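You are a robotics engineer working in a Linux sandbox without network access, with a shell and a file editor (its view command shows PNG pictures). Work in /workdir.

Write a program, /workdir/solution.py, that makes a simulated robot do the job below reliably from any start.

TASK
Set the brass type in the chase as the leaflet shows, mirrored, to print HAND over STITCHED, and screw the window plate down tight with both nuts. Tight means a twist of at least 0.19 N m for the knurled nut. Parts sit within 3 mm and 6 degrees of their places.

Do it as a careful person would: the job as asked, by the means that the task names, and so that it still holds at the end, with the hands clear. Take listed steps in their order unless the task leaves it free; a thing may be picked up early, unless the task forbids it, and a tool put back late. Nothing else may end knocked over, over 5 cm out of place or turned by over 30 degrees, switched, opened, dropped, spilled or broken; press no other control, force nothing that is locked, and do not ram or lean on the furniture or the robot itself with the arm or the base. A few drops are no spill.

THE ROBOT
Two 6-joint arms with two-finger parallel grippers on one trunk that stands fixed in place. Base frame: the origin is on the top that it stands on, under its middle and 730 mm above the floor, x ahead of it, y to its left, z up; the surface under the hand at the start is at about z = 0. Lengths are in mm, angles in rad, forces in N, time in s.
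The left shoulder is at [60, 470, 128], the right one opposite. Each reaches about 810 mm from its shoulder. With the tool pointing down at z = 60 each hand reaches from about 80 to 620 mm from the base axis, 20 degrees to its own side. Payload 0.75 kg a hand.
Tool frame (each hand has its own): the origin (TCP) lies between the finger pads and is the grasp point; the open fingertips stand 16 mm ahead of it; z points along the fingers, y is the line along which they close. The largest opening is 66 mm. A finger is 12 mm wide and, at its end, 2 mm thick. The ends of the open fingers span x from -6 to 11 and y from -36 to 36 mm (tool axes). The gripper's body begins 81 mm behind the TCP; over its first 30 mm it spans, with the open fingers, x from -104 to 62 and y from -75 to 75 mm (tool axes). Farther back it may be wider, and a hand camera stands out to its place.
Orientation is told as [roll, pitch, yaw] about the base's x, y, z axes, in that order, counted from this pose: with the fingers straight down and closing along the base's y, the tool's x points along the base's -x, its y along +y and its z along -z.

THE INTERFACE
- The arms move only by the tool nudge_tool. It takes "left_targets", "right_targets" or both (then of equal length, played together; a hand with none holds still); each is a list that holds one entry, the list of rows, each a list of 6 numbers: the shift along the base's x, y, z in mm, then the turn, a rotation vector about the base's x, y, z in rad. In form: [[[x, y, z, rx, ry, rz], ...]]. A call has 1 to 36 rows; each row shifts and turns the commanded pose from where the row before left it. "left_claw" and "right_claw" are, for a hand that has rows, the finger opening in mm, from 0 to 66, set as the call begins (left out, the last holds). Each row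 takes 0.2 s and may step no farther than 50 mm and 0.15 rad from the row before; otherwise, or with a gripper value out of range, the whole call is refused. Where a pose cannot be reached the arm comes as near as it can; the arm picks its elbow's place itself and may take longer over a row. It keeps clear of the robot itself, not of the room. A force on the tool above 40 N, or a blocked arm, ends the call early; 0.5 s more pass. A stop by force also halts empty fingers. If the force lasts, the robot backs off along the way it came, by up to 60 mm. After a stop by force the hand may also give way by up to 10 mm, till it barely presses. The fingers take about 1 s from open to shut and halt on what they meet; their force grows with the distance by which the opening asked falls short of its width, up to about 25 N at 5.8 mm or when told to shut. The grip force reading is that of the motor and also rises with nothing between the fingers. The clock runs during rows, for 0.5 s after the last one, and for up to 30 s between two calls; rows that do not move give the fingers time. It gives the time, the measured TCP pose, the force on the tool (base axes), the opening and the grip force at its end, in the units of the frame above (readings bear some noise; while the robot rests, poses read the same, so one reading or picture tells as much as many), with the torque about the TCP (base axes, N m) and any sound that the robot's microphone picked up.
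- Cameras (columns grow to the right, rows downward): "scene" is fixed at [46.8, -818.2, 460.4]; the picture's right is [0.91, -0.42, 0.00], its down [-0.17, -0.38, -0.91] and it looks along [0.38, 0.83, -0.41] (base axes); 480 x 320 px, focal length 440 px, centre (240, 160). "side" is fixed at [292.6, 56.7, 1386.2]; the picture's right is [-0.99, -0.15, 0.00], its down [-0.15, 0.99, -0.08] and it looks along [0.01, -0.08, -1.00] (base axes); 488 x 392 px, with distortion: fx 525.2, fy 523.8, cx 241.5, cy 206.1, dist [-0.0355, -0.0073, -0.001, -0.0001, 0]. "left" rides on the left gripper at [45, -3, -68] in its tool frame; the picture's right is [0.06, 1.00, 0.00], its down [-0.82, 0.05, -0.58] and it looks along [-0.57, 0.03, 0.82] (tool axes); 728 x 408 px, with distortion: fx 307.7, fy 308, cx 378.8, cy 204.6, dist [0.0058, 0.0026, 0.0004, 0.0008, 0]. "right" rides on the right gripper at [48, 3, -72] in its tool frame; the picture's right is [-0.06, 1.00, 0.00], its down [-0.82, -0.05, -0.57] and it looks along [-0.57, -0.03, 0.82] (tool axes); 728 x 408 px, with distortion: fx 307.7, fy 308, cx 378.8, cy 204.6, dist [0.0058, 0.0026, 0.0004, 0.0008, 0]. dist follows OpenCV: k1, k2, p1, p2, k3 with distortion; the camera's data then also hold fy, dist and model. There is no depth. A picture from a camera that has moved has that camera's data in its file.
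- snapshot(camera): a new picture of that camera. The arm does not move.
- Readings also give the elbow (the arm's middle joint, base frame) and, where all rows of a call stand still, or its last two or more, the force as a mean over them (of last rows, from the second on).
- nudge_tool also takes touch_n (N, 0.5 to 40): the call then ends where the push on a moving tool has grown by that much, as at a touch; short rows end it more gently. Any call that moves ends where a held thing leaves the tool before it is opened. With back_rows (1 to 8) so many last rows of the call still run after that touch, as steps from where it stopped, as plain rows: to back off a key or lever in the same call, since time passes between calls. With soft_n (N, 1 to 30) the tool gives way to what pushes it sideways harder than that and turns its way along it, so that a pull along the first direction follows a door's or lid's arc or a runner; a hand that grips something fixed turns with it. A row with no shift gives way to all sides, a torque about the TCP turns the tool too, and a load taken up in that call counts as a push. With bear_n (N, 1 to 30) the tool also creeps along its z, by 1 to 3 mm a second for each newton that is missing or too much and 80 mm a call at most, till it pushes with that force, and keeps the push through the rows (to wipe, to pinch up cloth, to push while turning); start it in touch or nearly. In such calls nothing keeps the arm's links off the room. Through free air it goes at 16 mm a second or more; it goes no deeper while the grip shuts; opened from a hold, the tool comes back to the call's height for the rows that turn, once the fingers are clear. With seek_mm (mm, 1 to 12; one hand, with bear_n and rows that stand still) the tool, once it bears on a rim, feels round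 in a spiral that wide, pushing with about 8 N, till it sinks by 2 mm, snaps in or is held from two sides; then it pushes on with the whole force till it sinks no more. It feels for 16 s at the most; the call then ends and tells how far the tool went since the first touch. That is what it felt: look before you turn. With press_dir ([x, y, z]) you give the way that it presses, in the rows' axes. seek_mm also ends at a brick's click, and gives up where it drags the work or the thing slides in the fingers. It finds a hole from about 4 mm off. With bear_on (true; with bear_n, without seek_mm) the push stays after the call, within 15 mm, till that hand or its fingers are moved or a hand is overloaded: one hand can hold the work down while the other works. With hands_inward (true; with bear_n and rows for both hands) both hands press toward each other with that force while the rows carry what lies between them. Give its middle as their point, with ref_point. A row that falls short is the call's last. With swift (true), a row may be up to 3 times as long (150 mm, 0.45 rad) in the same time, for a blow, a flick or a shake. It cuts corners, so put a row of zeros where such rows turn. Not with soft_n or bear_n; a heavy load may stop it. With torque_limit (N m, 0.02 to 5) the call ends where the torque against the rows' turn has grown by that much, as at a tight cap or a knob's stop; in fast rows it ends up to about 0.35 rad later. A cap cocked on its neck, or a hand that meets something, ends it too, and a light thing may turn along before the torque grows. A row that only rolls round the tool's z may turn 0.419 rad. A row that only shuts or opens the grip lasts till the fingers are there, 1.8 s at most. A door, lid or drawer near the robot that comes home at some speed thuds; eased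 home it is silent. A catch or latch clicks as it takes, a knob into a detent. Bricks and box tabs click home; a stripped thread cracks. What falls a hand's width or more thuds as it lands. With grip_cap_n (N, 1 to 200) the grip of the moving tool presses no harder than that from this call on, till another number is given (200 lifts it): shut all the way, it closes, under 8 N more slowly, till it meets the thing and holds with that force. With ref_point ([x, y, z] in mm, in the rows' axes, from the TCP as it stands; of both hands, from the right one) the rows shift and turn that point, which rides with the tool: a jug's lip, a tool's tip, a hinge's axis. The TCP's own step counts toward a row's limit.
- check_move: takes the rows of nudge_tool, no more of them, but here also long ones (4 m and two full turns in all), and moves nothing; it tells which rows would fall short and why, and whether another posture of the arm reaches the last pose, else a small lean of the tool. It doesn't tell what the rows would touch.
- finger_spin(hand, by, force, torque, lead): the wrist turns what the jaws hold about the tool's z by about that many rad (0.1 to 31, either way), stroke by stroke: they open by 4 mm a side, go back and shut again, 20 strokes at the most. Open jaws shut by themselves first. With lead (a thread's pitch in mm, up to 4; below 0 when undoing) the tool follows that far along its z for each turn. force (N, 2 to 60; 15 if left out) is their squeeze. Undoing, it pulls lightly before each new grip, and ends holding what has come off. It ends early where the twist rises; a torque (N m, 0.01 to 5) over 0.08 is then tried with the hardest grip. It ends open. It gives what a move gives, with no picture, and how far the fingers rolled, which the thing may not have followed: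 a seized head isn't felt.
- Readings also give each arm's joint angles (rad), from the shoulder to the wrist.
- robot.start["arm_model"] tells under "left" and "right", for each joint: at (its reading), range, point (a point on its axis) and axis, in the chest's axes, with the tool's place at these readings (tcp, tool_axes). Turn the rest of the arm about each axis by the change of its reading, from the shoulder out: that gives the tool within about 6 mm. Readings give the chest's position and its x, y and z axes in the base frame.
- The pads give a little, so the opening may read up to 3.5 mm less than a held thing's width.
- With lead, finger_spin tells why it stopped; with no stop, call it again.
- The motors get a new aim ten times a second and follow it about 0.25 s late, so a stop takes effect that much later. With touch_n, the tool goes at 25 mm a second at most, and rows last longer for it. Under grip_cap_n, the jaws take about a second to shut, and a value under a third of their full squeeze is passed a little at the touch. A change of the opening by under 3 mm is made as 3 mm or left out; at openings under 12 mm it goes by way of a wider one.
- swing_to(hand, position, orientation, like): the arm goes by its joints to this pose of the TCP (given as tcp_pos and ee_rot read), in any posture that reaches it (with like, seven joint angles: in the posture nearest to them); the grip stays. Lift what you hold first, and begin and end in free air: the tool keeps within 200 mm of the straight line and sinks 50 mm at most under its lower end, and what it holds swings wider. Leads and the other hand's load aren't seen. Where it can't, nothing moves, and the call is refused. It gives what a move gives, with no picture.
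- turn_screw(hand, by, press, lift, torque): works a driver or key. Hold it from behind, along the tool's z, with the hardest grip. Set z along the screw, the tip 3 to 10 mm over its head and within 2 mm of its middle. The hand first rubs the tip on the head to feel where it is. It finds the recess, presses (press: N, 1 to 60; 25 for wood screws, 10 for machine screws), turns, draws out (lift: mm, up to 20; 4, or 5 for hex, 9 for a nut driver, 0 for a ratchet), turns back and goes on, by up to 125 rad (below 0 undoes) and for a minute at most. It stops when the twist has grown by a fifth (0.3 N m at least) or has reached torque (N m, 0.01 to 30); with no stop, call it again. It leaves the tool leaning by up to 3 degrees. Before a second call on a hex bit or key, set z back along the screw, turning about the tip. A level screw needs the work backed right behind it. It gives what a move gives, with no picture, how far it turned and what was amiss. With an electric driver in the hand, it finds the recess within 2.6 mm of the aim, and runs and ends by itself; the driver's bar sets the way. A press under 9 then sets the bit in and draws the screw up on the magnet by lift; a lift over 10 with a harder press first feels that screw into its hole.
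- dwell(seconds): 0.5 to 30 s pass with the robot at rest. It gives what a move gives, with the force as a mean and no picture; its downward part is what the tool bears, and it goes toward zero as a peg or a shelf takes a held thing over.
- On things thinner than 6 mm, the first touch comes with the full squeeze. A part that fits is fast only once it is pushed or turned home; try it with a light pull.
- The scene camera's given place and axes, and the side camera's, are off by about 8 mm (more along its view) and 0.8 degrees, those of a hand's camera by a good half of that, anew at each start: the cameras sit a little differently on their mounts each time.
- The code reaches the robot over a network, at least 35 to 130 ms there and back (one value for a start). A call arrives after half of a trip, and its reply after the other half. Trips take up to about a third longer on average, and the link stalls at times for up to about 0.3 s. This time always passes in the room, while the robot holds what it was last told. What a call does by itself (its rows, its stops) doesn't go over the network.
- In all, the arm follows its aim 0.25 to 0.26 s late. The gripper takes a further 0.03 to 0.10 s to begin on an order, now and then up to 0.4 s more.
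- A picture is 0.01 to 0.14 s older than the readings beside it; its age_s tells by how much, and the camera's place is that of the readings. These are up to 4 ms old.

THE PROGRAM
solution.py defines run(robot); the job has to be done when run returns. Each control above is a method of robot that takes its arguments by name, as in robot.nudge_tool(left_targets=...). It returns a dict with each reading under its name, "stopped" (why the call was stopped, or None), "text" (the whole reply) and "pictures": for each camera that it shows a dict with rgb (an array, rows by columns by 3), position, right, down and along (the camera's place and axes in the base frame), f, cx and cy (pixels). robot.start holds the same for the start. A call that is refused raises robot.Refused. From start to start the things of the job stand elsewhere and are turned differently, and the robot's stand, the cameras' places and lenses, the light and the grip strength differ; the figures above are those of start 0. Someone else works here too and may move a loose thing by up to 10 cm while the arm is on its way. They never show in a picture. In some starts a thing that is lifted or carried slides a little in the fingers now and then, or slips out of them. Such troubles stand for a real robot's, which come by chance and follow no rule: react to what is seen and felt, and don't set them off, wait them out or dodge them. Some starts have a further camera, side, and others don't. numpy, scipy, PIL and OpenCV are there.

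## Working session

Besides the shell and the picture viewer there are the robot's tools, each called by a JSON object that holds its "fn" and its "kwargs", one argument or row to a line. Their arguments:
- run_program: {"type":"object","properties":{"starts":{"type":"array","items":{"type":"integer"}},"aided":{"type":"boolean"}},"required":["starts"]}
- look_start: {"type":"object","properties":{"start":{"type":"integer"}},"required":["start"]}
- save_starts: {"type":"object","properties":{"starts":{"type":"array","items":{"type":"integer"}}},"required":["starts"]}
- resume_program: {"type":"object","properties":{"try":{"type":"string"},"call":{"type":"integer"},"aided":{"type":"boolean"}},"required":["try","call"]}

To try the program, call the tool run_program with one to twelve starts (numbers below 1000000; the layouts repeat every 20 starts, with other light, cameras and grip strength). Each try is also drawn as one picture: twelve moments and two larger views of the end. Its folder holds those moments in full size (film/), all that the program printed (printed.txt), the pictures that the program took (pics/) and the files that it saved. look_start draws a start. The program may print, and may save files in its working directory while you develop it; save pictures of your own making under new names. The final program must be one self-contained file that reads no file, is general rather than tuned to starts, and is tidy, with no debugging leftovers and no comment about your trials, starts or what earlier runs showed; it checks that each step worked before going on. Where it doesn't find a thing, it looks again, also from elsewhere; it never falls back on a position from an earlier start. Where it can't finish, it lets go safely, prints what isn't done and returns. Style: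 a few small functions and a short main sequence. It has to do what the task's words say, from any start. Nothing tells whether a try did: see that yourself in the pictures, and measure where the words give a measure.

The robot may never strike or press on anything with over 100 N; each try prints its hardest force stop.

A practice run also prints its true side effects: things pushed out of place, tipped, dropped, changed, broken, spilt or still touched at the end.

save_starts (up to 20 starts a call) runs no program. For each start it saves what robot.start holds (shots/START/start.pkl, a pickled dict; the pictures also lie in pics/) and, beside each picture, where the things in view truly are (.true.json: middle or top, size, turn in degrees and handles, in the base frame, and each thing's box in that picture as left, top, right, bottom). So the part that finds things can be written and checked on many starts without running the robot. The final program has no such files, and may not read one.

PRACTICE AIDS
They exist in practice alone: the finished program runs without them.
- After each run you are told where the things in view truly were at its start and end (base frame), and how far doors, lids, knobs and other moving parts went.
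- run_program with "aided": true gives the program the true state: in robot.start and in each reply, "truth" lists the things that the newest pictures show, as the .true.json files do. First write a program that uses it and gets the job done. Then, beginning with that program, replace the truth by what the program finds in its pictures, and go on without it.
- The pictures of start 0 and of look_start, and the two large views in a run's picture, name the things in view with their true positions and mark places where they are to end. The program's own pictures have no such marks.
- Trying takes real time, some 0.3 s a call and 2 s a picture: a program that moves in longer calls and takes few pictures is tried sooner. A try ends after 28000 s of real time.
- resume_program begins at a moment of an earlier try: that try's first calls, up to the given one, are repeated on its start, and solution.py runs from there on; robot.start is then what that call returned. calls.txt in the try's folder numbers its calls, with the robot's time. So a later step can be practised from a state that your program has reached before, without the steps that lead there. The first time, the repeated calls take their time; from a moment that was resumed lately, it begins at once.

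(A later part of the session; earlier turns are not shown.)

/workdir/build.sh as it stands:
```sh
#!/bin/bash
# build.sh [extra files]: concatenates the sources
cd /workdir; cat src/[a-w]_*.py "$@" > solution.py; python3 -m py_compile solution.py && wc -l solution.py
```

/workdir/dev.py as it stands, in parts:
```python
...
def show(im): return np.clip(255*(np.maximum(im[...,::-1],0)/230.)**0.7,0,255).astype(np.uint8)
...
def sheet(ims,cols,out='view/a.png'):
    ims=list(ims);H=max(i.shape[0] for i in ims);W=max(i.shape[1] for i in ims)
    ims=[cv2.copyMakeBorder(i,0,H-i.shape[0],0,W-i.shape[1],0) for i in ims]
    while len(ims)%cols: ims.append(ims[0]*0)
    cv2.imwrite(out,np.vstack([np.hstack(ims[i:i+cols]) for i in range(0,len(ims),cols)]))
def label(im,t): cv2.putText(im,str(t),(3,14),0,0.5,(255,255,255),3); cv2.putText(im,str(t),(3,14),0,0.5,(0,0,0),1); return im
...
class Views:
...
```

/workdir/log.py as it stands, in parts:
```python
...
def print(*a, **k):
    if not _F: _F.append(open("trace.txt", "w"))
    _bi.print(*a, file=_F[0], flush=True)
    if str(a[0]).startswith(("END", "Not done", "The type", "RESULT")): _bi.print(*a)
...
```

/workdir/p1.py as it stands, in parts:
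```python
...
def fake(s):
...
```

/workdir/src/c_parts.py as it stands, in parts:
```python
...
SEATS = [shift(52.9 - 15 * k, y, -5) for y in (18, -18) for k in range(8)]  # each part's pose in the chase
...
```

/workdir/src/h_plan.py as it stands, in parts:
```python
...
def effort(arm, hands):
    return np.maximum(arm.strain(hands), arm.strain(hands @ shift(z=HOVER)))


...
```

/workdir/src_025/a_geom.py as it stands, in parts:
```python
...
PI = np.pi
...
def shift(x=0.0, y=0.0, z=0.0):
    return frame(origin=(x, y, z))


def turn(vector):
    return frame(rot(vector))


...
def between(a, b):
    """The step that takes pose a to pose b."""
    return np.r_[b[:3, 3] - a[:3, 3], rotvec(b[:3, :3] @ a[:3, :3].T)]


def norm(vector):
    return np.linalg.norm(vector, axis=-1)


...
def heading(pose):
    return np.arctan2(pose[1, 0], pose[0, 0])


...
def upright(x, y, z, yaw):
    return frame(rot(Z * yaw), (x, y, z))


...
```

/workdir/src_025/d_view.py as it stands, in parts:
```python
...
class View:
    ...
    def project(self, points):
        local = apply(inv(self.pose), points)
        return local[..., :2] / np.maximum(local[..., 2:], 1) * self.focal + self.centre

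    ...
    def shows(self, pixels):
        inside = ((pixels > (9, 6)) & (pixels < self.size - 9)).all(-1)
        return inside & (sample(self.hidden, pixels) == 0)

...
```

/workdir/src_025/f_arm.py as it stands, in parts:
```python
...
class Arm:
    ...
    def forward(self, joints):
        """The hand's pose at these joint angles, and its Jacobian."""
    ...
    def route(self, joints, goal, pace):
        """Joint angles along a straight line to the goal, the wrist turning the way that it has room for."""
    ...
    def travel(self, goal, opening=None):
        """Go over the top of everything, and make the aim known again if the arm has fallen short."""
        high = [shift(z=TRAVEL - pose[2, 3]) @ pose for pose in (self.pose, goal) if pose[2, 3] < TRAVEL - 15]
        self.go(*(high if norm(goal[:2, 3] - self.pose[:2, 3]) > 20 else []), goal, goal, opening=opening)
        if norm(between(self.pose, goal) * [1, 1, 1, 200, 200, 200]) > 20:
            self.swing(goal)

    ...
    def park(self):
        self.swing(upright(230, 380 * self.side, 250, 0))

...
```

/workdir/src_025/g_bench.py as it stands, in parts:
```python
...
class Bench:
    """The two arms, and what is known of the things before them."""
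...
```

View /workdir/view/a.png

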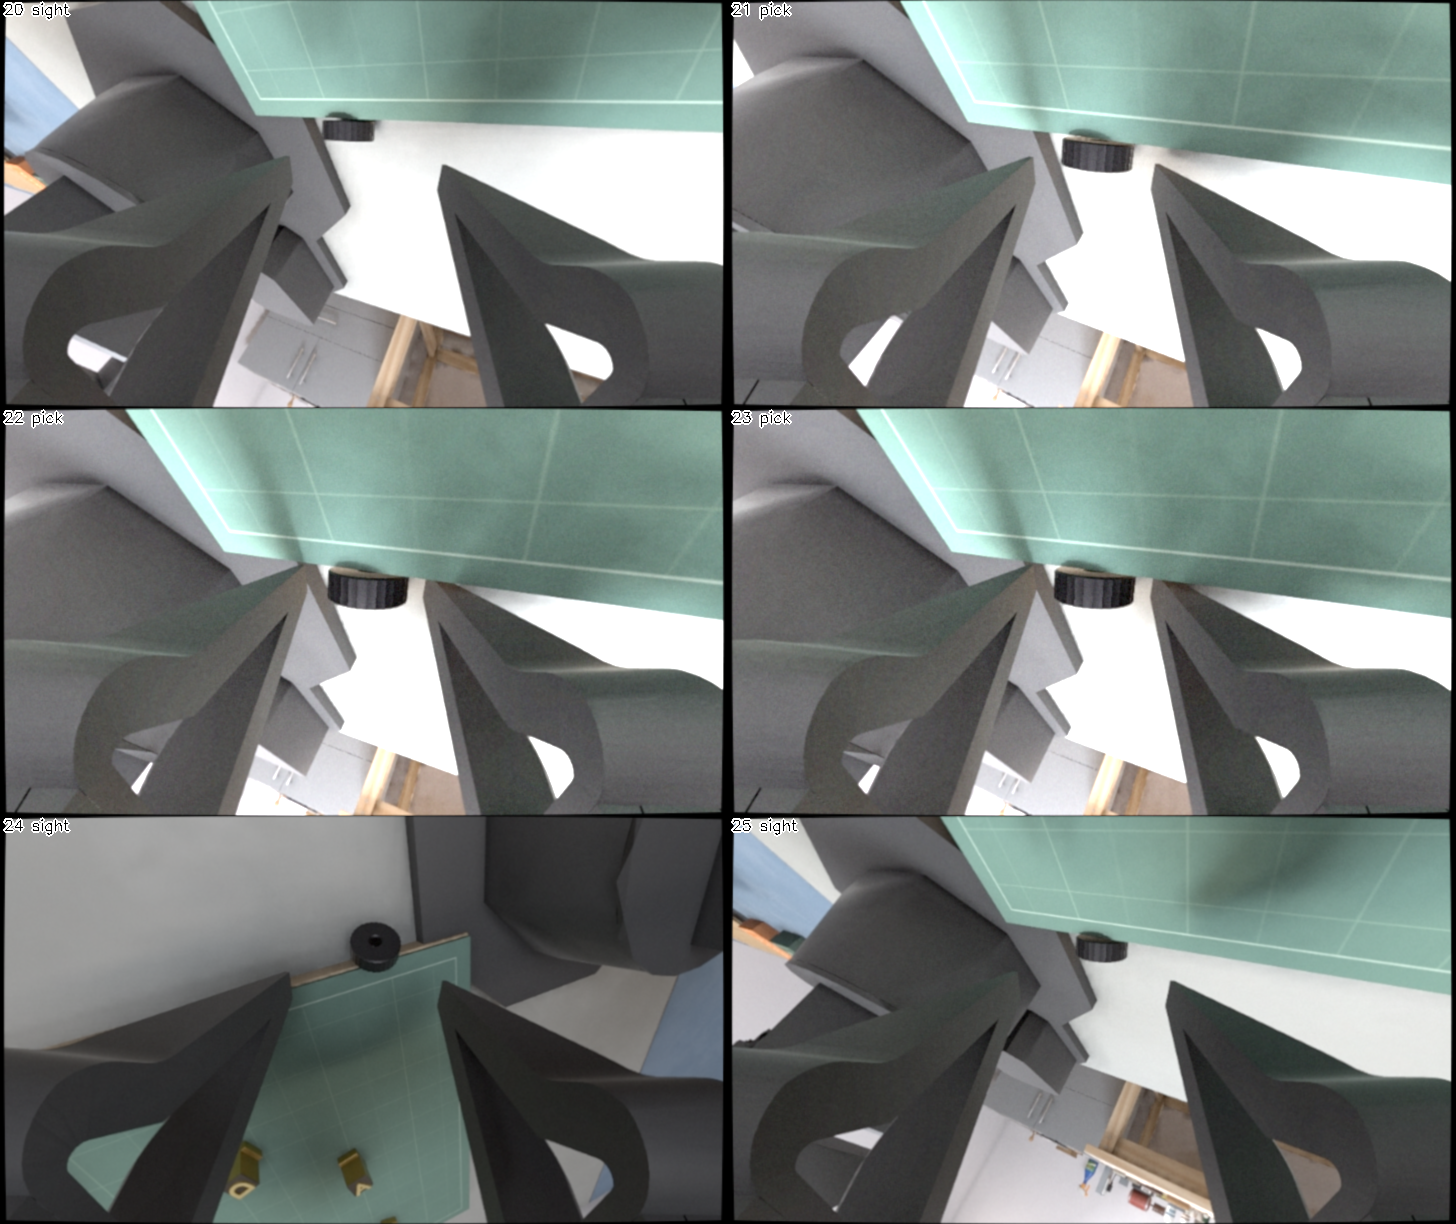

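```bash
cd /workdir && cat rd.py; ./py rd.py 027_start2 55 85 | cut -c1-200; grep -n "" runs/027_start2/calls.txt | sed -n 50,90p | cut -c1-220
```

```text
from dev import *
import sys
run,t0,t1=sys.argv[1],float(sys.argv[2]),float(sys.argv[3])
R=pickle.load(open(glob.glob(f'runs/{run}*/reads.pkl')[0],'rb'))
st=pickle.load(open('shots/0/start.pkl','rb'))
class P: start=st
A={h:Arm(P,h) for h in HANDS}
np.set_printoptions(precision=2,suppress=True,linewidth=220)
for t,h,j,aj,F,M,J,op,fn in R:
    if t0<=t<=t1:
        p=A[h].forward(j)[0]; a=A[h].forward(aj)[0]
        print('%.1f'%t,h[0],fn[:7],'p',p[:3,3].round(),'z',p[:3,2].round(2),'x',p[:3,0].round(2),'j',j.round(2),'aim-',(between(p,a)[:3]).round().astype(int),'F',np.round(F).astype(int),'M',np.round(M,1),'op %.0f'%op)
59.2 r push p [ 131. -137.  215.] z [0.3  0.01 0.95] x [ 0.95 -0.   -0.3 ] j [1.2  0.   1.64 0.28 1.62 1.19] aim- [-1  1  5] F [0 0 1] M [ 0. -0. -0.] op 66
60.8 r park p [ 232. -377.  247.] z [0.02 0.   1.  ] x [ 1.    0.   -0.02] j [ 0.49 -0.53  2.    0.01  1.68  0.49] aim- [-102  241  -28] F [2 2 2] M [ 0.1 -0.   0. ] op 66
68.7 l push p [114. 308. 121.] z [ 0.24 -0.38  0.9 ] x [-0.97 -0.08  0.22] j [ 1.17 -0.23  2.26  0.07  1.56 -1.96] aim- [-12  -7 -49] F [0 0 2] M [ 0.1  0.  -0. ] op 50
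70.5 l push p [104. 298.  73.] z [ 0.23 -0.42  0.88] x [-0.94  0.16  0.32] j [ 1.24 -0.09  2.32  0.08  1.4  -2.17] aim- [-1  3 -1] F [ 1 -1  3] M [0.1 0.  0. ] op 50
74.0 l push p [ 90. 325.  41.] z [ 0.26 -0.4   0.88] x [-0.94  0.09  0.32] j [ 1.22 -0.09  2.47  0.11  1.26 -2.14] aim- [1 2 1] F [ 2 -5 -2] M [ 0.1  0.  -0. ] op 40
74.8 l push p [ 90. 329.  40.] z [ 0.26 -0.4   0.88] x [-0.94  0.09  0.32] j [ 1.22 -0.11  2.48  0.11  1.25 -2.14] aim- [2 1 1] F [ 1 -3 -1] M [0.1 0.1 0. ] op 40
76.2 l push p [ 88. 335.  27.] z [ 0.28 -0.39  0.88] x [-0.93  0.11  0.34] j [ 1.2  -0.08  2.52  0.12  1.19 -2.2 ] aim- [ 1  2 -2] F [ 0 -2  6] M [ 0.2 -0.  -0. ] op 40
77.3 l push p [ 88. 334.  27.] z [ 0.26 -0.4   0.88] x [-0.94  0.11  0.32] j [ 1.22 -0.08  2.52  0.11  1.18 -2.17] aim- [2 0 0] F [ 2 -2 12] M [-0.1  0.   0. ] op 40
78.1 l push p [ 88. 334.  26.] z [ 0.25 -0.39  0.88] x [-0.94  0.11  0.32] j [ 1.22 -0.08  2.52  0.11  1.18 -2.17] aim- [ 4  0 -1] F [-3 -4 15] M [ 0.4  0.  -0. ] op 40
79.2 l push p [ 88. 334.  26.] z [ 0.25 -0.39  0.88] x [-0.94  0.11  0.32] j [ 1.22 -0.09  2.52  0.11  1.18 -2.17] aim- [ 5  1 -3] F [-8 -4 24] M [ 0.4 -0.   0. ] op 40
80.3 l push p [ 89. 333.  27.] z [ 0.32 -0.4   0.86] x [-0.92  0.09  0.38] j [ 1.17 -0.05  2.5   0.15  1.21 -2.24] aim- [ 1 -4 -1] F [ 1  6 13] M [ 0.1 -0.2 -0. ] op 40
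81.3 l push p [ 89. 333.  27.] z [ 0.32 -0.4   0.86] x [-0.92  0.09  0.39] j [ 1.16 -0.05  2.5   0.15  1.21 -2.24] aim- [-3  2 -4] F [ 8 -4 23] M [ 0.3 -0.2 -0.1] op 40
82.5 l push p [ 89. 333.  27.] z [ 0.32 -0.39  0.86] x [-0.92  0.09  0.38] j [ 1.16 -0.05  2.5   0.15  1.21 -2.24] aim- [-5  4 -6] F [ 3 -1 11] M [ 0.1 -0.2 -0.1] op 40
84.9 l regain p [ 87. 335. 104.] z [ 0.33 -0.41  0.85] x [-0.92  0.08  0.39] j [ 1.16 -0.26  2.39  0.14  1.54 -2.19] aim- [ 2 -2  6] F [ 1  1 -2] M [-0.1 -0.1 -0. ] op 50
50:50 57.7 s check_move
51:51 57.8 s check_move
52:52 58.0 s check_move
53:53 58.1 s check_move
54:54 58.2 s check_move
55:55 59.2 s nudge_tool
56:56 60.8 s swing_to
57:57 68.7 s nudge_tool
58:58 70.5 s nudge_tool
59:59 70.6 s snapshot
60:60 71.3 s check_move
61:61 71.4 s check_move
62:62 71.5 s check_move
63:63 71.7 s check_move
64:64 71.8 s check_move
65:65 71.9 s check_move
66:66 72.0 s check_move
67:67 72.2 s check_move
68:68 72.4 s check_move
69:69 72.5 s check_move
70:70 72.6 s check_move
71:71 74.0 s nudge_tool
72:72 74.8 s nudge_tool
73:73 74.9 s snapshot
74:74 76.2 s nudge_tool
75:75 76.3 s snapshot
76:76 77.3 s nudge_tool
77:77 78.1 s nudge_tool
78:78 79.2 s nudge_tool
79:79 79.2 s snapshot
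80:80 80.3 s nudge_tool
81:81 81.3 s nudge_tool
82:82 82.5 s nudge_tool
83:83 84.9 s nudge_tool
84:84 85.7 s swing_to
85:85 86.0 s check_move
86:86 86.3 s check_move
87:87 86.4 s check_move
88:88 86.5 s check_move
89:89 86.6 s check_move
90:90 86.8 s check_move
```

```bash
cd /workdir && cat > /tmp/a.py <<'E'
from dev import *
import sys
ims=[]
for run,pt in [('027_start7',(175,425,5)),('027_start7',(56,12,8)),('027_start13',(91,352,12)),('027_start13',(304,-317,10))]:
    V=Views(run); c=[]
    for i in range(20):
        v=V[i]; u=v.project(np.array(pt,float))
        if v.shows(u) and 50<u[0]<680: c.append((norm(v.eye-pt),i,u))
    for d,i,u in sorted(c,key=lambda t:t[0])[:3]:
        v=V[i]; x,y=u.astype(int); im=cv2.copyMakeBorder(show(v.rgb),100,100,100,100,0)[y+40:y+160,x+30:x+170]
        ims.append(label(cv2.resize(im,None,fx=3,fy=3,interpolation=cv2.INTER_CUBIC),f'{run[-2:]} {i}'))
    while len(ims)%3: ims.append(ims[0]*0)
sheet(ims,3)
E
./py /tmp/a.py
```

```text
(no output)
```

View /workdir/view/a.png

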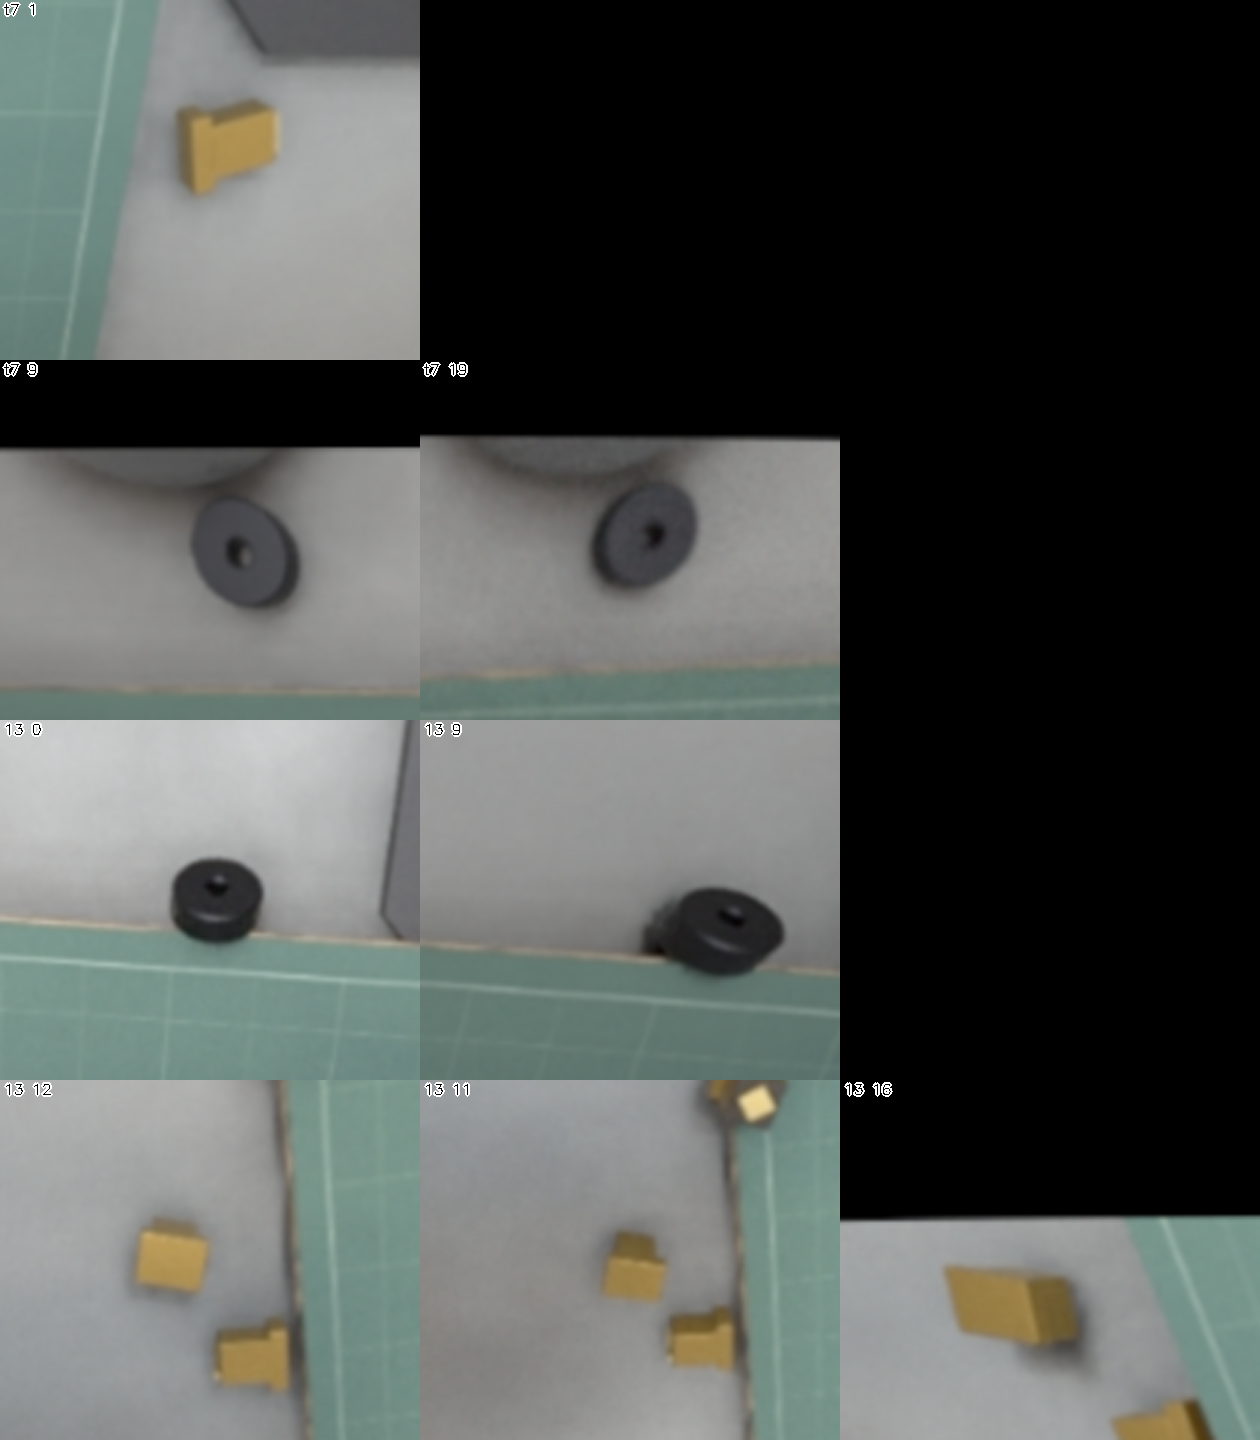

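```bash
cd /workdir && for d in runs/027_* runs/026_*; do echo $d $(stat -c %y $d/calls.txt | cut -c12-19) $(stat -c %y $d/trace.txt 2>/dev/null| cut -c12-19) $(grep -h END $d/printed.txt); done; ls runs/027_start2; cat x5.py; cat runs/028_start7/trace.txt | head -60
```

```text
runs/027_start11 00:00:00 03:41:14 END t=294 calls 151 views 64 real 518 cpu 46
runs/027_start12 00:00:00 03:53:13 END t=608 calls 371 views 142 real 1236 cpu 89
runs/027_start13 00:00:00 03:45:16 END t=445 calls 232 views 95 real 723 cpu 64
runs/027_start2 00:00:00 03:39:35 END t=235 calls 113 views 48 real 419 cpu 36
runs/027_start5 00:00:00 03:40:57 END t=276 calls 155 views 66 real 501 cpu 40
runs/027_start7 00:00:00 03:39:12 END t=195 calls 105 views 43 real 358 cpu 34
runs/026_start0 00:00:00 END t=276 calls 118 views 73 real 436 cpu 32
runs/026_start2 00:00:00 END t=978 calls 524 views 234 real 1964 cpu 82
calls.txt
film
film.png
log.pkl
pics
printed.txt
reads.pkl
solution.py
states.pkl
trace.txt

def main(robot):
    import re
    bench = Bench(robot); out = {}
    for arm in bench.arms: arm.park()
    L, R = bench.arms
    def probe(arm, poses):
        res = []
        for first in range(0, len(poses), 12):
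            ps = poses[first:first + 12]
            lead = [arm.aim, *[arm.forward(j)[0] for j in arm.route(arm.joints, ps[0] @ shift(z=120), 45)][3::4]]
            allp = lead + ps
            rows = [between(a, b).tolist() for a, b in zip(allp, allp[1:])]
            try: text = robot.check_move(**{arm.hand + "_targets": [rows]})["text"]
            except robot.Refused as e: text = "REFUSED " + str(e)
            out.setdefault("texts", []).append(text)
            short = text.split("(")[0].replace(",", " ").split()
            res += [None if "REFUSED" in text else str(len(lead) + k) not in short for k in range(len(ps))]
        return res
    for tag, arm, P, op in (("mastL66", L, (58, 12, 4), 66), ("mastL", L, (58, 12, 4), 36), ("mastR", R, (58, 12, 4), 36), ("nut2", L, (86, 340, 12), 36), ("nut13", L, (91, 354, 12), 36), ("H7", L, (180, 422, 7), 28), ("H7far", L, (165, 425, 7), 28)):
        arm.grip(op); arm.grip(op)
        rows = []
        for tilt in (0, 15, 30, 42):
            for d in np.arange(8 if tilt else 1) * PI / 4:
                base = rot(np.radians(tilt) * np.array([-np.sin(d), np.cos(d), 0]))
                poses = [frame(base @ rot(Z * yaw), P) @ PAD for yaw in np.arange(12) * PI / 6]
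                poses = sorted((p for p in poses if arm.strain(p) < np.inf), key=lambda p: arm.solve(p)[5])
                if poses: rows += list(zip(poses, probe(arm, poses)))
        out[tag] = rows
    _pk.dump(out, open("probe.pkl", "wb"))
END t=30 calls 18 views 0 real 323 cpu 9
```

```bash
cd /workdir && for s in 5 11 12; do echo "=== $s"; sed -n '/RESCUE/,$p' runs/027_start$s/trace.txt | cut -c1-170; done
```

```text
=== 5
== RESCUE ?~-0.2 [ 280  408   -1 -134] 0.90 t=36 view 20
  sight v20 ?~-0.2 [ 280  408   -1 -134] 0.90 -> None
== RESCUE H [305 247  18 -63] 0.88 t=62 view 21
  sight v21 H [305 247  18 -63] 0.88 -> H [316 257  24 -63] 0.83
  pick left cost 0.03 direct 1 lean None op 28 x [ 4.5 -8.9  0.5] z [-0.   0.5 10. ]
   held v24 op 12.9 off [-0.6 -0.1 -1.1  0.1 -0.2  0.4]
  ASIDE v25 H [340  80  25 -60] 1.00
  sight v26 H [340  80  25 -60] 1.00 -> H [337  75  25 -60] 0.94
== RESCUE A [300 327  13  24] 0.96 t=86 view 27
  sight v27 A [329 344  32  27] 0.92 -> A [320 334  26  26] 0.93
  pick left cost 0.08 direct 1 lean None op 28 x [ 9.   4.3 -0. ] z [-0.2  0.6 10. ]
   held v31 op 12.9 off [ 1.  -0.1 -1.   0.2 -0.  -0.2]
  ASIDE v32 A [340  20  25 -60] 1.00
  sight v33 A [340  20  25 -60] 1.00 -> A [338  15  25 -60] 0.93
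== RESCUE nut~0.5 [ 90 -23  10 173] 0.96 t=112 view 34
  sight v34 nut~0.5 [ 90 -23  10 173] 0.96 -> nut~0.6 [  82    3   21 -176] 0.95
  pick right cost 6.21 direct 0 lean 0.17 op 40 x [ 9.8 -0.3 -1.7] z [ 1.7 -0.1  9.8]
   held v38 op 25.1 off [-0.9  0.   0.4 -0.1  0.2 -0.5]
  ASIDE v39 nut~0.6 [ 240 -120   28  150] 1.00
  sight v40 nut~0.6 [ 240 -120   28  150] 1.00 -> nut [ 235 -109   31    1] 1.03
  sight v41 nut [ 235 -109   31    1] 1.03 -> nut [ 231 -110   22  -61] 1.00
== RESCUE ?~0.0 [ 151 -312   10 -128] 0.95 t=162 view 42
  sight v42 ?~0.0 [ 151 -312   10 -128] 0.95 -> _~-0.1 [ 159 -315    5   88] 0.83
  pick right cost 3.21 direct 0 lean 0.0 op 28 x [ 4.5  8.9 -0. ] z [ 0.5 -0.3 10. ]
   TROUBLE stopped in row 1 (right hand): the force on the tool passed its limit at 44 N (the readings are from after the stop); the commanded pose is now the measured on
  sight v46 _~-0.1 [ 159 -315    5   88] 0.83 -> ?~-0.0 [ 157 -316    6   29] 0.96
  pick right cost 4.85 direct 0 lean 0.35 op 28 x [ 4.5  8.3 -3.4] z [1.6 3.  9.4]
   held v50 op 19.0 off [ 0.8  0.1 -0.1  0.2  1.1  0.2]
  ASIDE v51 ?~-0.0 [340 -40  23 163] 1.00
  sight v52 ?~-0.0 [340 -40  23 163] 1.00 -> ?~-0.1 [345 -34  28 139] 0.85
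  pick right cost 1.51 direct 1 lean None op 28 x [ 7.5 -4.  -5.3] z [ 4.5 -2.7  8.5]
   held v59 op 12.9 off [-0.7  0.5  4.6 -0.8 -6.6 -0.2]
  ASIDE v64 ? [ 320  160   25 -119] 1.00
  sight v65 ? [ 320  160   25 -119] 1.00 -> * [319 150  25  68] 0.89
RESULT 19 ['?~-0.2 [ 280  408   -1 -134] 0.90 LOST 0/0', 'H [305 247  18 -63] 0.88 ok 1/1', 'A [300 327  13  24] 0.96 ok 1/1', 'nut~0.5 [ 90 -23  10 173] 0.96 ok 1/1', '?
   TROUBLE None
END t=276 calls 155 views 66 real 501 cpu 40
=== 11
== RESCUE ?~-1.0 [356 307   8  90] 0.70 t=38 view 20
  sight v20 ?~-1.0 [356 307   8  90] 0.70 -> A [345 309  25 -94] 0.88
== RESCUE ?~-0.2 [331 363  -3 174] 0.93 t=65 view 21
  sight v21 ?~-0.2 [334 369   6 173] 0.93 -> ?~-0.2 [332 382   3 174] 0.88
  pick left cost 1.64 direct 1 lean None op 28 x [ 0.9  8.4 -5.3] z [0.6 5.3 8.5]
   held v24 op 14.0 off [ 0.6  0.  -0.1  0.1  0.9  0.8]
  ASIDE v25 ? [340  20  25  30] 1.00
  sight v26 ? [340  20  25  30] 1.00 -> E [ 340   21   27 -148] 0.89
  sight v27 E [ 340   21   27 -148] 0.89 -> E [ 342   21   26 -149] 0.89
== RESCUE nut [  85 -168    0  121] 1.01 t=103 view 28
  sight v28 nut [  85 -168    0  121] 1.01 -> nut [  88 -164   12  -11] 0.89
  pick right cost 0.31 direct 1 lean None op 40 x [-9.6  1.8 -1.9] z [-1.7  1.1  9.8]
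   TROUBLE the hand does not get to the nut
  sight v35 nut [  88 -164   12  -11] 0.89 -> nut [  83 -165    4   -7] 0.99
  pick right cost 0.20 direct 1 lean None op 40 x [ 9.9 -1.3 -0.5] z [ 0.5 -0.1 10. ]
   held v38 op 24.8 off [-0.1 -0.  -0.5  0.6  0.5 -0.1]
  ASIDE v39 nut [ 260 -160   20   60] 1.00
  sight v40 nut [ 260 -160   20   60] 1.00 -> nut [ 261 -159   18   -2] 1.00
== RESCUE * [ 209 -357   21   98] 0.89 t=166 view 41
  sight v41 * [ 209 -357   21   98] 0.89 -> * [ 212 -350   23  -81] 0.90
  pick right cost 0.31 direct 1 lean None op 28 x [-1.6  9.9 -0.3] z [-0.2  0.3 10. ]
   held v44 op 13.0 off [-0.9  0.1 -0.5 -0.1 -0.1 -0.1]
  ASIDE v45 * [ 340 -100   25 -120] 1.00
  sight v46 * [ 340 -100   25 -120] 1.00 -> * [ 341 -101   24   60] 0.97
== RESCUE ?~0.0 [ 250 -396    7  -74] 0.93 t=190 view 47
  sight v47 ?~0.0 [ 256 -399   11  -99] 0.80 -> ?~0.0 [ 255 -392    6 -129] 0.96
  pick right cost 3.12 direct 0 lean 0.0 op 37 x [ 4.9 -8.7 -0. ] z [ 0.2  0.1 10. ]
   held v50 op 22.4 off [-0.5  0.  -1.1 -0.5  0.3  0.6]
  ASIDE v54 ?~-0.0 [ 340 -140   23   65] 1.00
  sight v55 ?~-0.0 [ 340 -140   23   65] 1.00 -> ?~-0.1 [ 338 -138   21 -172] 0.82
  pick right cost 1.48 direct 1 lean None op 28 x [ 7.3 -4.3 -5.3] z [ 4.9 -2.1  8.5]
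   held v59 op 18.8 off [-1.3  0.1  0.2 -1.2 -0.1 -0.2]
  ASIDE v61 ? [300 140  25  91] 1.00
  sight v62 ? [300 140  25  91] 1.00 -> * [297 132  25  92] 0.88
== RESCUE _~0.0 [ 231 -375   37  133] 0.73 t=280 view 63
  sight v63 _~0.0 [ 231 -375   37  133] 0.73 -> None
RESULT 19 ['?~-1.0 [356 307   8  90] 0.70 LOST 0/0', '?~-0.2 [331 363  -3 174] 0.93 ok 1/1', 'nut [  85 -168    0  121] 1.01 ok 1/2', '* [ 209 -357   21   98] 0.89 ok 1/1
   TROUBLE None
END t=294 calls 151 views 64 real 518 cpu 46
=== 12
== RESCUE A [217 372  26 -28] 0.85 t=36 view 20
  sight v20 A [217 372  26 -28] 0.85 -> A [215 364  24 -29] 0.93
  pick left cost 0.27 direct 1 lean None op 28 x [ 8.8 -4.8 -0.3] z [ 0.  -0.5 10. ]
   TROUBLE the A block is not where it was
  sight v22 A [215 364  24 -29] 0.93 -> None
== RESCUE H [220 109  16 -66] 0.91 t=70 view 23
  sight v23 H [220 109  16 -66] 0.91 -> H [222 104  21 114] 0.97
  pick left cost 0.19 direct 1 lean None op 28 x [ 4.  -9.2 -0.5] z [-0.2 -0.6 10. ]
   held v26 op 12.9 off [ 0.4 -0.1 -0.8  0.1 -0.2 -0.1]
  ASIDE v27 H [240 140  25 -60] 1.00
  sight v28 H [240 140  25 -60] 1.00 -> H [243 143  21 121] 0.95
== RESCUE * [414 364  -1  10] 0.68 t=92 view 29
  sight v29 * [414 364  -1  10] 0.68 -> None
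== RESCUE nut~0.1 [ 97 -73  28 -17] 0.86 t=98 view 30
  sight v30 nut~0.1 [ 97 -73  28 -17] 0.86 -> nut~0.1 [ 87 -45   3  43] 0.94
  sight v31 nut~0.1 [ 87 -45   3  43] 0.94 -> nut~0.1 [ 75 -45  27 -25] 0.83
  pick right cost 1.74 direct 1 lean None op 40 x [ 9.5 -0.1 -3.1] z [ 2.7 -4.6  8.5]
   held v38 op 23.9 off [-2.6 -0.  -1.1 -0.2  0.7 -0.8]
  ASIDE v43 nut [180 -60  19 -89] 1.00
  sight v44 nut [180 -60  19 -89] 1.00 -> nut [190 -63  21   0] 0.99
  pick right cost 3.04 direct 0 lean None op 40 x [ 0.  10.   0.2] z [-0.3 -0.2 10. ]
   held v47 op 23.7 off [-0.3 -0.  -2.2 -0.4 -0.9 -0. ]
  ASIDE v48 nut [180 -80  19 120] 1.00
  sight v49 nut [180 -80  19 120] 1.00 -> nut [ 184  -80   20 -120] 0.98
  pick right cost 3.04 direct 0 lean None op 40 x [4.6 8.  3.8] z [-2.2 -3.1  9.2]
   held v54 op 24.6 off [ 0.1  0.1  1.5  0.3 -5.8 -0.1]
  ASIDE v54 nut [ 200  -80   19 -120] 1.00
  sight v55 nut [ 200  -80   19 -120] 1.00 -> nut [203 -81  19  -5] 0.99
  pick right cost 3.03 direct 0 lean None op 40 x [5.7 8.2 0.7] z [-0.6 -0.4 10. ]
   held v59 op 23.9 off [ 0.4 -0.1  1.2  0.4  0.4 -0.3]
  ASIDE v60 nut [180 -80  19  90] 1.00
  sight v61 nut [180 -80  19  90] 1.00 -> nut [180 -80  19  -2] 0.99
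  pick right cost 3.02 direct 0 lean None op 40 x [5.3 8.4 1. ] z [-0.7 -0.7 10. ]
   held v64 op 23.9 off [-1.9 -0.  -1.2  0.3 -1.9 -0.2]
  ASIDE v66 nut [180 -80  19  90] 1.00
  sight v67 nut [180 -80  19  90] 1.00 -> nut [182 -80  20  -4] 0.99
  pick right cost 3.03 direct 0 lean None op 40 x [5.6 8.2 0.9] z [-0.7 -0.6 10. ]
   held v70 op 23.9 off [-1.  -0.1 -1.6  0.7 -1.5  0. ]
  ASIDE v71 nut [160 -80  20  90] 1.00
  sight v72 nut [160 -80  20  90] 1.00 -> nut [161 -79  20   2] 0.98
  pick right cost 3.03 direct 0 lean None op 40 x [4.7 8.8 0.6] z [-0.6 -0.4 10. ]
   held v76 op 24.6 off [-1.3  0.1 -0.7 -0.3 -2.7  0.2]
  ASIDE v77 nut [160 -80  19  90] 1.00
  sight v78 nut [160 -80  19  90] 1.00 -> nut [164 -79  20  -3] 0.99
  pick right cost 3.03 direct 0 lean None op 40 x [5.4 8.4 0.7] z [-0.6 -0.4 10. ]
   held v81 op 24.8 off [ 0.8 -0.1  1.2 -0.  -0.4  0.1]
  ASIDE v83 nut [160 -80  19  90] 1.00
== RESCUE ?~0.0 [ 245 -341    7    9] 0.95 t=338 view 84
  sight v84 ?~0.0 [ 245 -341    7    9] 0.95 -> _~-0.0 [ 231 -343   -2  162] 0.82
  pick right cost 1.36 direct 1 lean None op 28 x [ 6.2 -5.7 -5.3] z [ 4.  -3.4  8.5]
   held v88 op 18.6 off [-0.8  0.2  1.  -0.2  0.1 -0.1]
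  ASIDE v89 _ [260 -80  25  60] 1.00
  sight v90 _ [260 -80  25  60] 1.00 -> ?~-0.1 [255 -98  19  51] 0.85
  sight v91 ?~-0.1 [255 -98  19  51] 0.85 -> ?~-0.1 [248 -90  25  36] 0.89
  pick right cost 1.49 direct 1 lean None op 28 x [-8.5 -0.6 -5.3] z [-5.2 -0.9  8.5]
   held v94 op 18.6 off [-0.2 -0.2  0.6 -1.4  0.  -1.1]
  ASIDE v96 ? [240 -80  25  62] 1.00
  sight v97 ? [240 -80  25  62] 1.00 -> * [ 252  -86   25 -125] 0.94
== RESCUE nut~0.1 [ 95 -40   2 -16] 0.96 t=404 view 98
  sight v98 nut [158 -78  23   1] 0.95 -> nut [162 -80  20  -1] 0.97
  pick right cost 3.03 direct 0 lean None op 40 x [5.  8.6 0.9] z [-0.7 -0.7 10. ]
   held v101 op 24.8 off [ 0.4  0.1  1.9 -0.4 -1.5 -0. ]
  ASIDE v102 nut [220   0  19  60] 1.00
  sight v103 nut [220   0  19  60] 1.00 -> nut [223  -3  20  -2] 1.00
  pick right cost 3.04 direct 0 lean None op 40 x [ 0.4 10.   0.5] z [-0.4 -0.5 10. ]
   held v106 op 24.8 off [-2.4 -0.3 -0.2  1.3 -0.3  0.1]
  ASIDE v109 nut [ 160 -100   20   30] 1.00
  sight v110 nut [ 160 -100   20   30] 1.00 -> nut [ 164 -103   21   10] 1.00
  pick right cost 3.02 direct 0 lean None op 40 x [3.4 9.4 0.8] z [-0.4 -0.7 10. ]
   held v114 op 24.8 off [-1.1 -0.1 -1.   0.2 -2.   0. ]
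  ASIDE v116 nut [180 -80  19  60] 1.00
  sight v117 nut [180 -80  19  60] 1.00 -> nut [180 -81  19  -2] 1.00
  pick right cost 3.05 direct 0 lean None op 40 x [5.3 8.5 0.7] z [-0.7 -0.4 10. ]
   held v121 op 24.8 off [-0.4 -0.1  0.4  0.1 -1.  -0.1]
  ASIDE v121 nut [ 200 -100   19   60] 1.00
  sight v122 nut [ 200 -100   19   60] 1.00 -> nut [ 203 -102   19   -3] 0.98
  pick right cost 3.03 direct 0 lean None op 40 x [5.4 8.4 0.7] z [-0.6 -0.4 10. ]
   held v126 op 24.8 off [-0.6 -0.  -1.1  0.2 -0.3  0.2]
  ASIDE v126 nut [ 200 -100   19   60] 1.00
  sight v127 nut [ 200 -100   19   60] 1.00 -> nut [ 204 -102   20    1] 0.99
  pick right cost 3.04 direct 0 lean None op 40 x [4.9 8.7 0.9] z [-0.8 -0.6 10. ]
   held v130 op 24.8 off [ 0.   0.1  0.3 -0.8 -1.2  0.1]
  ASIDE v131 nut [180 -80  20 120] 1.00
  sight v132 nut [180 -80  20 120] 1.00 -> nut [182 -81  20   1] 1.00
  pick right cost 3.03 direct 0 lean None op 40 x [4.7 8.8 0.9] z [-0.7 -0.7 10. ]
   held v136 op 24.6 off [-0.8 -0.1 -0.7  0.1  0.8 -0.1]
  ASIDE v136 nut [ 200 -100   19   60] 1.00
  sight v137 nut [ 200 -100   19   60] 1.00 -> nut [ 204 -101   20   -1] 1.00
  pick right cost 3.04 direct 0 lean None op 40 x [5.2 8.5 0.7] z [-0.7 -0.4 10. ]
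   held v140 op 24.6 off [-0.4 -0.2 -1.1  0.9 -2.6  0.2]
  ASIDE v141 nut [180 -80  20  30] 1.00
RESULT 19 ['A [217 372  26 -28] 0.85 LOST 0/1', 'H [220 109  16 -66] 0.91 ok 1/1', 'byplate', '* [414 364  -1  10] 0.68 LOST 0/0', 'nut~0.1 [ 97 -73  28 -17] 0.86 FAILED 
   TROUBLE None
END t=608 calls 371 views 142 real 1236 cpu 89
```

```bash
cd /workdir && head -22 runs/027_start12/trace.txt | cut -c1-150; cat > /tmp/a.py <<'E'
from p1 import *
for s in range(20):
    b=fake(s); out=[]
    if b.chase is None: print(s,'no chase'); continue
    for seat in SEATS[16:]:
        for arm in b.arms:
            P=b.chase@seat
            e=[effort(arm,P@turn(Z*a)@shift(0,0,14)) for a in (0,PI/2,PI,-PI/2)]
            out.append('%s r%3d %s'%(arm.hand[0],norm(P[:2,3]-arm.points[1,:2]),np.array(e).round(1)))
    print(s,b.chase[:2,3].round(),round(np.degrees(heading(b.chase))),' | '.join(out[2:]))
E
./py /tmp/a.py
```

```text
survey chase [308.3  27.5  20.5   2.6  -2.7  92.5] free 107
  A [217 372  26 -28] 0.85
  D [191 256  19  45] 0.94
  I [334 200   9 168] 0.93
  H [ 366  335   25 -164] 0.93
  E [354 373  25 -18] 0.87
  N [ 380  152   23 -163] 0.88
  S [388 -32   6 -14] 0.88
  D [254 229  28  71] 0.90
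  H [220 109  16 -66] 0.91
  _ [ 244   30   11 -172] 0.94
  C [287 419  29 107] 0.82
  nut [ 112  196   19 -180] 0.99
  * [414 364  -1  10] 0.68
  nut~0.1 [ 97 -73  28 -17] 0.86
  ?~0.0 [ 245 -341    7    9] 0.95
  * [ 359 -187   20  -79] 0.92
  T [ 297 -229   27  -92] 0.87
  T [ 252 -244   27 -128] 0.89
  _ [233 -45  23 126] 0.93
  nut~0.1 [ 95 -40   2 -16] 0.96
  plate [157  65  26  90] 0.76
0 [337. -60.] -91 l r687 [inf inf inf inf] | r r414 [0.1 0.  0.  0.1] | l r512 [0.  0.  0.1 0.1] | r r581 [inf inf inf inf]
1 [300.  -4.] -90 l r622 [inf inf inf inf] | r r437 [0.1 0.  0.  0.1] | l r444 [0.  0.  0.1 0.1] | r r614 [inf inf inf inf]
2 [250.  46.] -90 l r557 [0.2 0.2 0.3 0.2] | r r457 [0.1 0.  0.  0.1] | l r375 [0.  0.  0.1 0.1] | r r644 [inf inf inf inf]
3 [302.  -2.] -90 l r621 [inf inf inf inf] | r r440 [0.1 0.  0.  0.1] | l r443 [0.  0.  0.1 0.1] | r r617 [inf inf inf inf]
4 [250.  46.] -90 l r557 [0.2 0.2 0.3 0.2] | r r457 [0.1 0.  0.  0.1] | l r375 [0.  0.  0.1 0.1] | r r644 [inf inf inf inf]
5 [250.  46.] -90 l r557 [0.2 0.2 0.3 0.2] | r r457 [0.1 0.  0.  0.1] | l r375 [0.  0.  0.1 0.1] | r r644 [inf inf inf inf]
6 [250.  46.] -90 l r557 [0.2 0.2 0.3 0.2] | r r457 [0.1 0.  0.  0.1] | l r375 [0.  0.  0.1 0.1] | r r644 [inf inf inf inf]
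7 [250.  46.] -90 l r557 [0.2 0.2 0.3 0.2] | r r457 [0.1 0.  0.  0.1] | l r375 [0.  0.  0.1 0.1] | r r644 [inf inf inf inf]
8 [243.  41.] -87 l r561 [0.2 0.2 inf 0.3] | r r452 [0.1 0.  0.  0.1] | l r374 [0.  0.  0.1 0.1] | r r636 [inf inf inf inf]
9 [250.  46.] -90 l r557 [0.2 0.2 0.3 0.2] | r r457 [0.1 0.  0.  0.1] | l r375 [0.  0.  0.1 0.1] | r r644 [inf inf inf inf]
10 [250.  46.] -90 l r557 [0.2 0.2 0.3 0.2] | r r457 [0.1 0.  0.  0.1] | l r375 [0.  0.  0.1 0.1] | r r644 [inf inf inf inf]
11 [250.  -4.] -90 l r604 [inf inf inf inf] | r r412 [0.1 0.  0.  0.1] | l r419 [0.  0.  0.1 0.1] | r r597 [inf inf inf inf]
12 [303.  10.] 92 l r432 [0.1 0.1 0.  0. ] | r r627 [inf inf inf inf] | l r611 [inf inf inf inf] | r r452 [0.  0.1 0.1 0. ]
13 [254.  57.] -91 l r547 [0.1 0.1 0.3 0.2] | r r468 [0.1 0.  0.  0.1] | l r369 [0.  0.  0.1 0.1] | r r656 [inf inf inf inf]
14 [341.  44.] -91 l r595 [inf inf inf inf] | r r499 [0.1 0.  0.  0.1] | l r431 [0.  0.  0.1 0.1] | r r676 [inf inf inf inf]
15 [335.   6.] 91 l r455 [0.1 0.1 0.  0. ] | r r637 [inf inf inf inf] | l r628 [inf inf inf inf] | r r466 [0.  0.1 0.1 0. ]
16 [425.  28.] -106 l r635 [inf inf inf inf] | r r524 [0.1 0.  0.  0.1] | l r523 [0.  0.  0.1 0.1] | r r712 [inf inf inf inf]
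17 [238.  48.] -91 l r550 [0.1 0.2 0.3 0.2] | r r453 [0.2 0.  0.  0.1] | l r368 [0.  0.  0.1 0.1] | r r643 [inf inf inf inf]
18 [250.  38.] -92 l r563 [0.2 0.3 0.4 0.3] | r r448 [0.2 0.  0.  0.1] | l r384 [0.  0.  0.1 0.1] | r r638 [inf inf inf inf]
19 [300.  -4.] -90 l r621 [inf inf inf inf] | r r437 [0.1 0.  0.  0.1] | l r444 [0.  0.  0.1 0.1] | r r614 [inf inf inf inf]
```

```bash
cd /workdir && cat > x5.py <<'E'

def main(robot):
    bench = Bench(robot)
    for arm in bench.arms: arm.park()
    L, R = bench.arms
    R.travel(upright(180, -80, 100, 0))
    for P in ((180, -80, 35), (200, 0, 35), (250, 100, 35), (58, 12, 20)):
        goals = [upright(*P, 0) @ shift(z=65), upright(*P, 0)]
        poses = [L.aim, *[L.forward(joints)[0] for joints in L.route(L.joints, goals[0], 45)][3::4], *goals]
        rows = [between(a, b).tolist() for a, b in zip(poses, poses[1:])]
        r = robot.check_move(left_targets=[rows])
        print("RESULT", P, len(rows), r["text"][:600], [k for k in r if k not in ("text",)])
E
./build.sh log.py x5.py
```

```text
1718 solution.py
```

{"fn": "run_program", "kwargs": {
  "starts": [12],
  "aided": true
}}

```text
start 12: the program ran to its end; ended at 6 s after 7 calls; force stops 0; side effects: none; picture: runs/029_start12/film.png
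truly, at the start (base frame, mm): type chase middle [303.0, 10.0, 29.0], turned 92.0 degrees; letter a block middle [212.0, 353.0, 27.0], turned -29.0 degrees; letter c block middle [282.0, 392.0, 27.0], turned 107.0 degrees; letter d block middle [185.0, 238.0, 27.0], turned 44.0 degrees; letter d block middle [251.0, 212.0, 27.0], turned 72.0 degrees; letter e block middle [358.0, 358.0, 27.0], turned -20.0 degrees; letter h block middle [370.0, 320.0, 27.0], turned -163.0 degrees; letter h block middle [215.0, 93.0, 27.0], turned 113.0 degrees; letter i block middle [331.0, 185.0, 27.0], turned -11.0 degrees; letter n block middle [379.0, 135.0, 27.0], turned 19.0 degrees; letter s block middle [383.0, -45.0, 27.0], turned -15.0 degrees; letter t block middle [243.0, -251.0, 27.0], turned -126.0 degrees; letter t block middle [287.0, -233.0, 27.0], turned -93.0 degrees; blank spacing block middle [238.0, 15.0, 25.0], turned -173.0 degrees; blank spacing block middle [223.0, -53.0, 25.0], turned -55.0 degrees; lozenge block middle [235.0, -338.0, 7.0], turned 80.0 degrees
truly, at the end (base frame, mm): type chase middle [303.0, 10.0, 29.0], turned 92.0 degrees; letter a block middle [212.0, 353.0, 27.0], turned -29.0 degrees; letter c block middle [282.0, 392.0, 27.0], turned 107.0 degrees; letter d block middle [185.0, 238.0, 27.0], turned 44.0 degrees; letter d block middle [251.0, 212.0, 27.0], turned 72.0 degrees; letter e block middle [358.0, 358.0, 27.0], turned -20.0 degrees; letter h block middle [370.0, 320.0, 27.0], turned -163.0 degrees; letter h block middle [215.0, 93.0, 27.0], turned 113.0 degrees; letter i block middle [331.0, 185.0, 27.0], turned -11.0 degrees; letter n block middle [379.0, 135.0, 27.0], turned 19.0 degrees; letter s block middle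 [383.0, -45.0, 27.0], turned -15.0 degrees; letter t block middle [243.0, -251.0, 27.0], turned -126.0 degrees; letter t block middle [287.0, -233.0, 27.0], turned -93.0 degrees; blank spacing block middle [238.0, 15.0, 25.0], turned -173.0 degrees; blank spacing block middle [223.0, -53.0, 25.0], turned -55.0 degrees; lozenge block middle [235.0, -338.0, 7.0], turned 80.0 degrees
RESULT (180, -80, 35) 4 left hand would fall short: row 3, 4 (row 3: the arm would meet the other arm; short by 126.0 mm and 0.0 rad; no clear posture reaches the last pose from here) ['stopped', 'left hand would fall short', 'truth', 'pictures']
RESULT (200, 0, 35) 4 left hand would fall short: row 4 (row 4: the arm would meet the other arm; short by 45.0 mm and 0.0 rad; no clear posture reaches the last pose from here; it does with the tool turned by [-0.192, 0.192, 0.0] rad about the base axes) ['stopped', 'left hand would fall short', 'truth', 'pictures']
RESULT (250, 100, 35) 4 every row is in reach ['stopped', 'every row is in reach', 'truth', 'pictures']
RESULT (58, 12, 20) 4 left hand would fall short: row 4 (row 4: the arm would meet the robot's body; short by 61.0 mm and 0.0 rad; no clear posture reaches the last pose from here) ['stopped', 'left hand would fall short', 'truth', 'pictures']
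END t=6 calls 5 views 0 real 7 cpu 1
```

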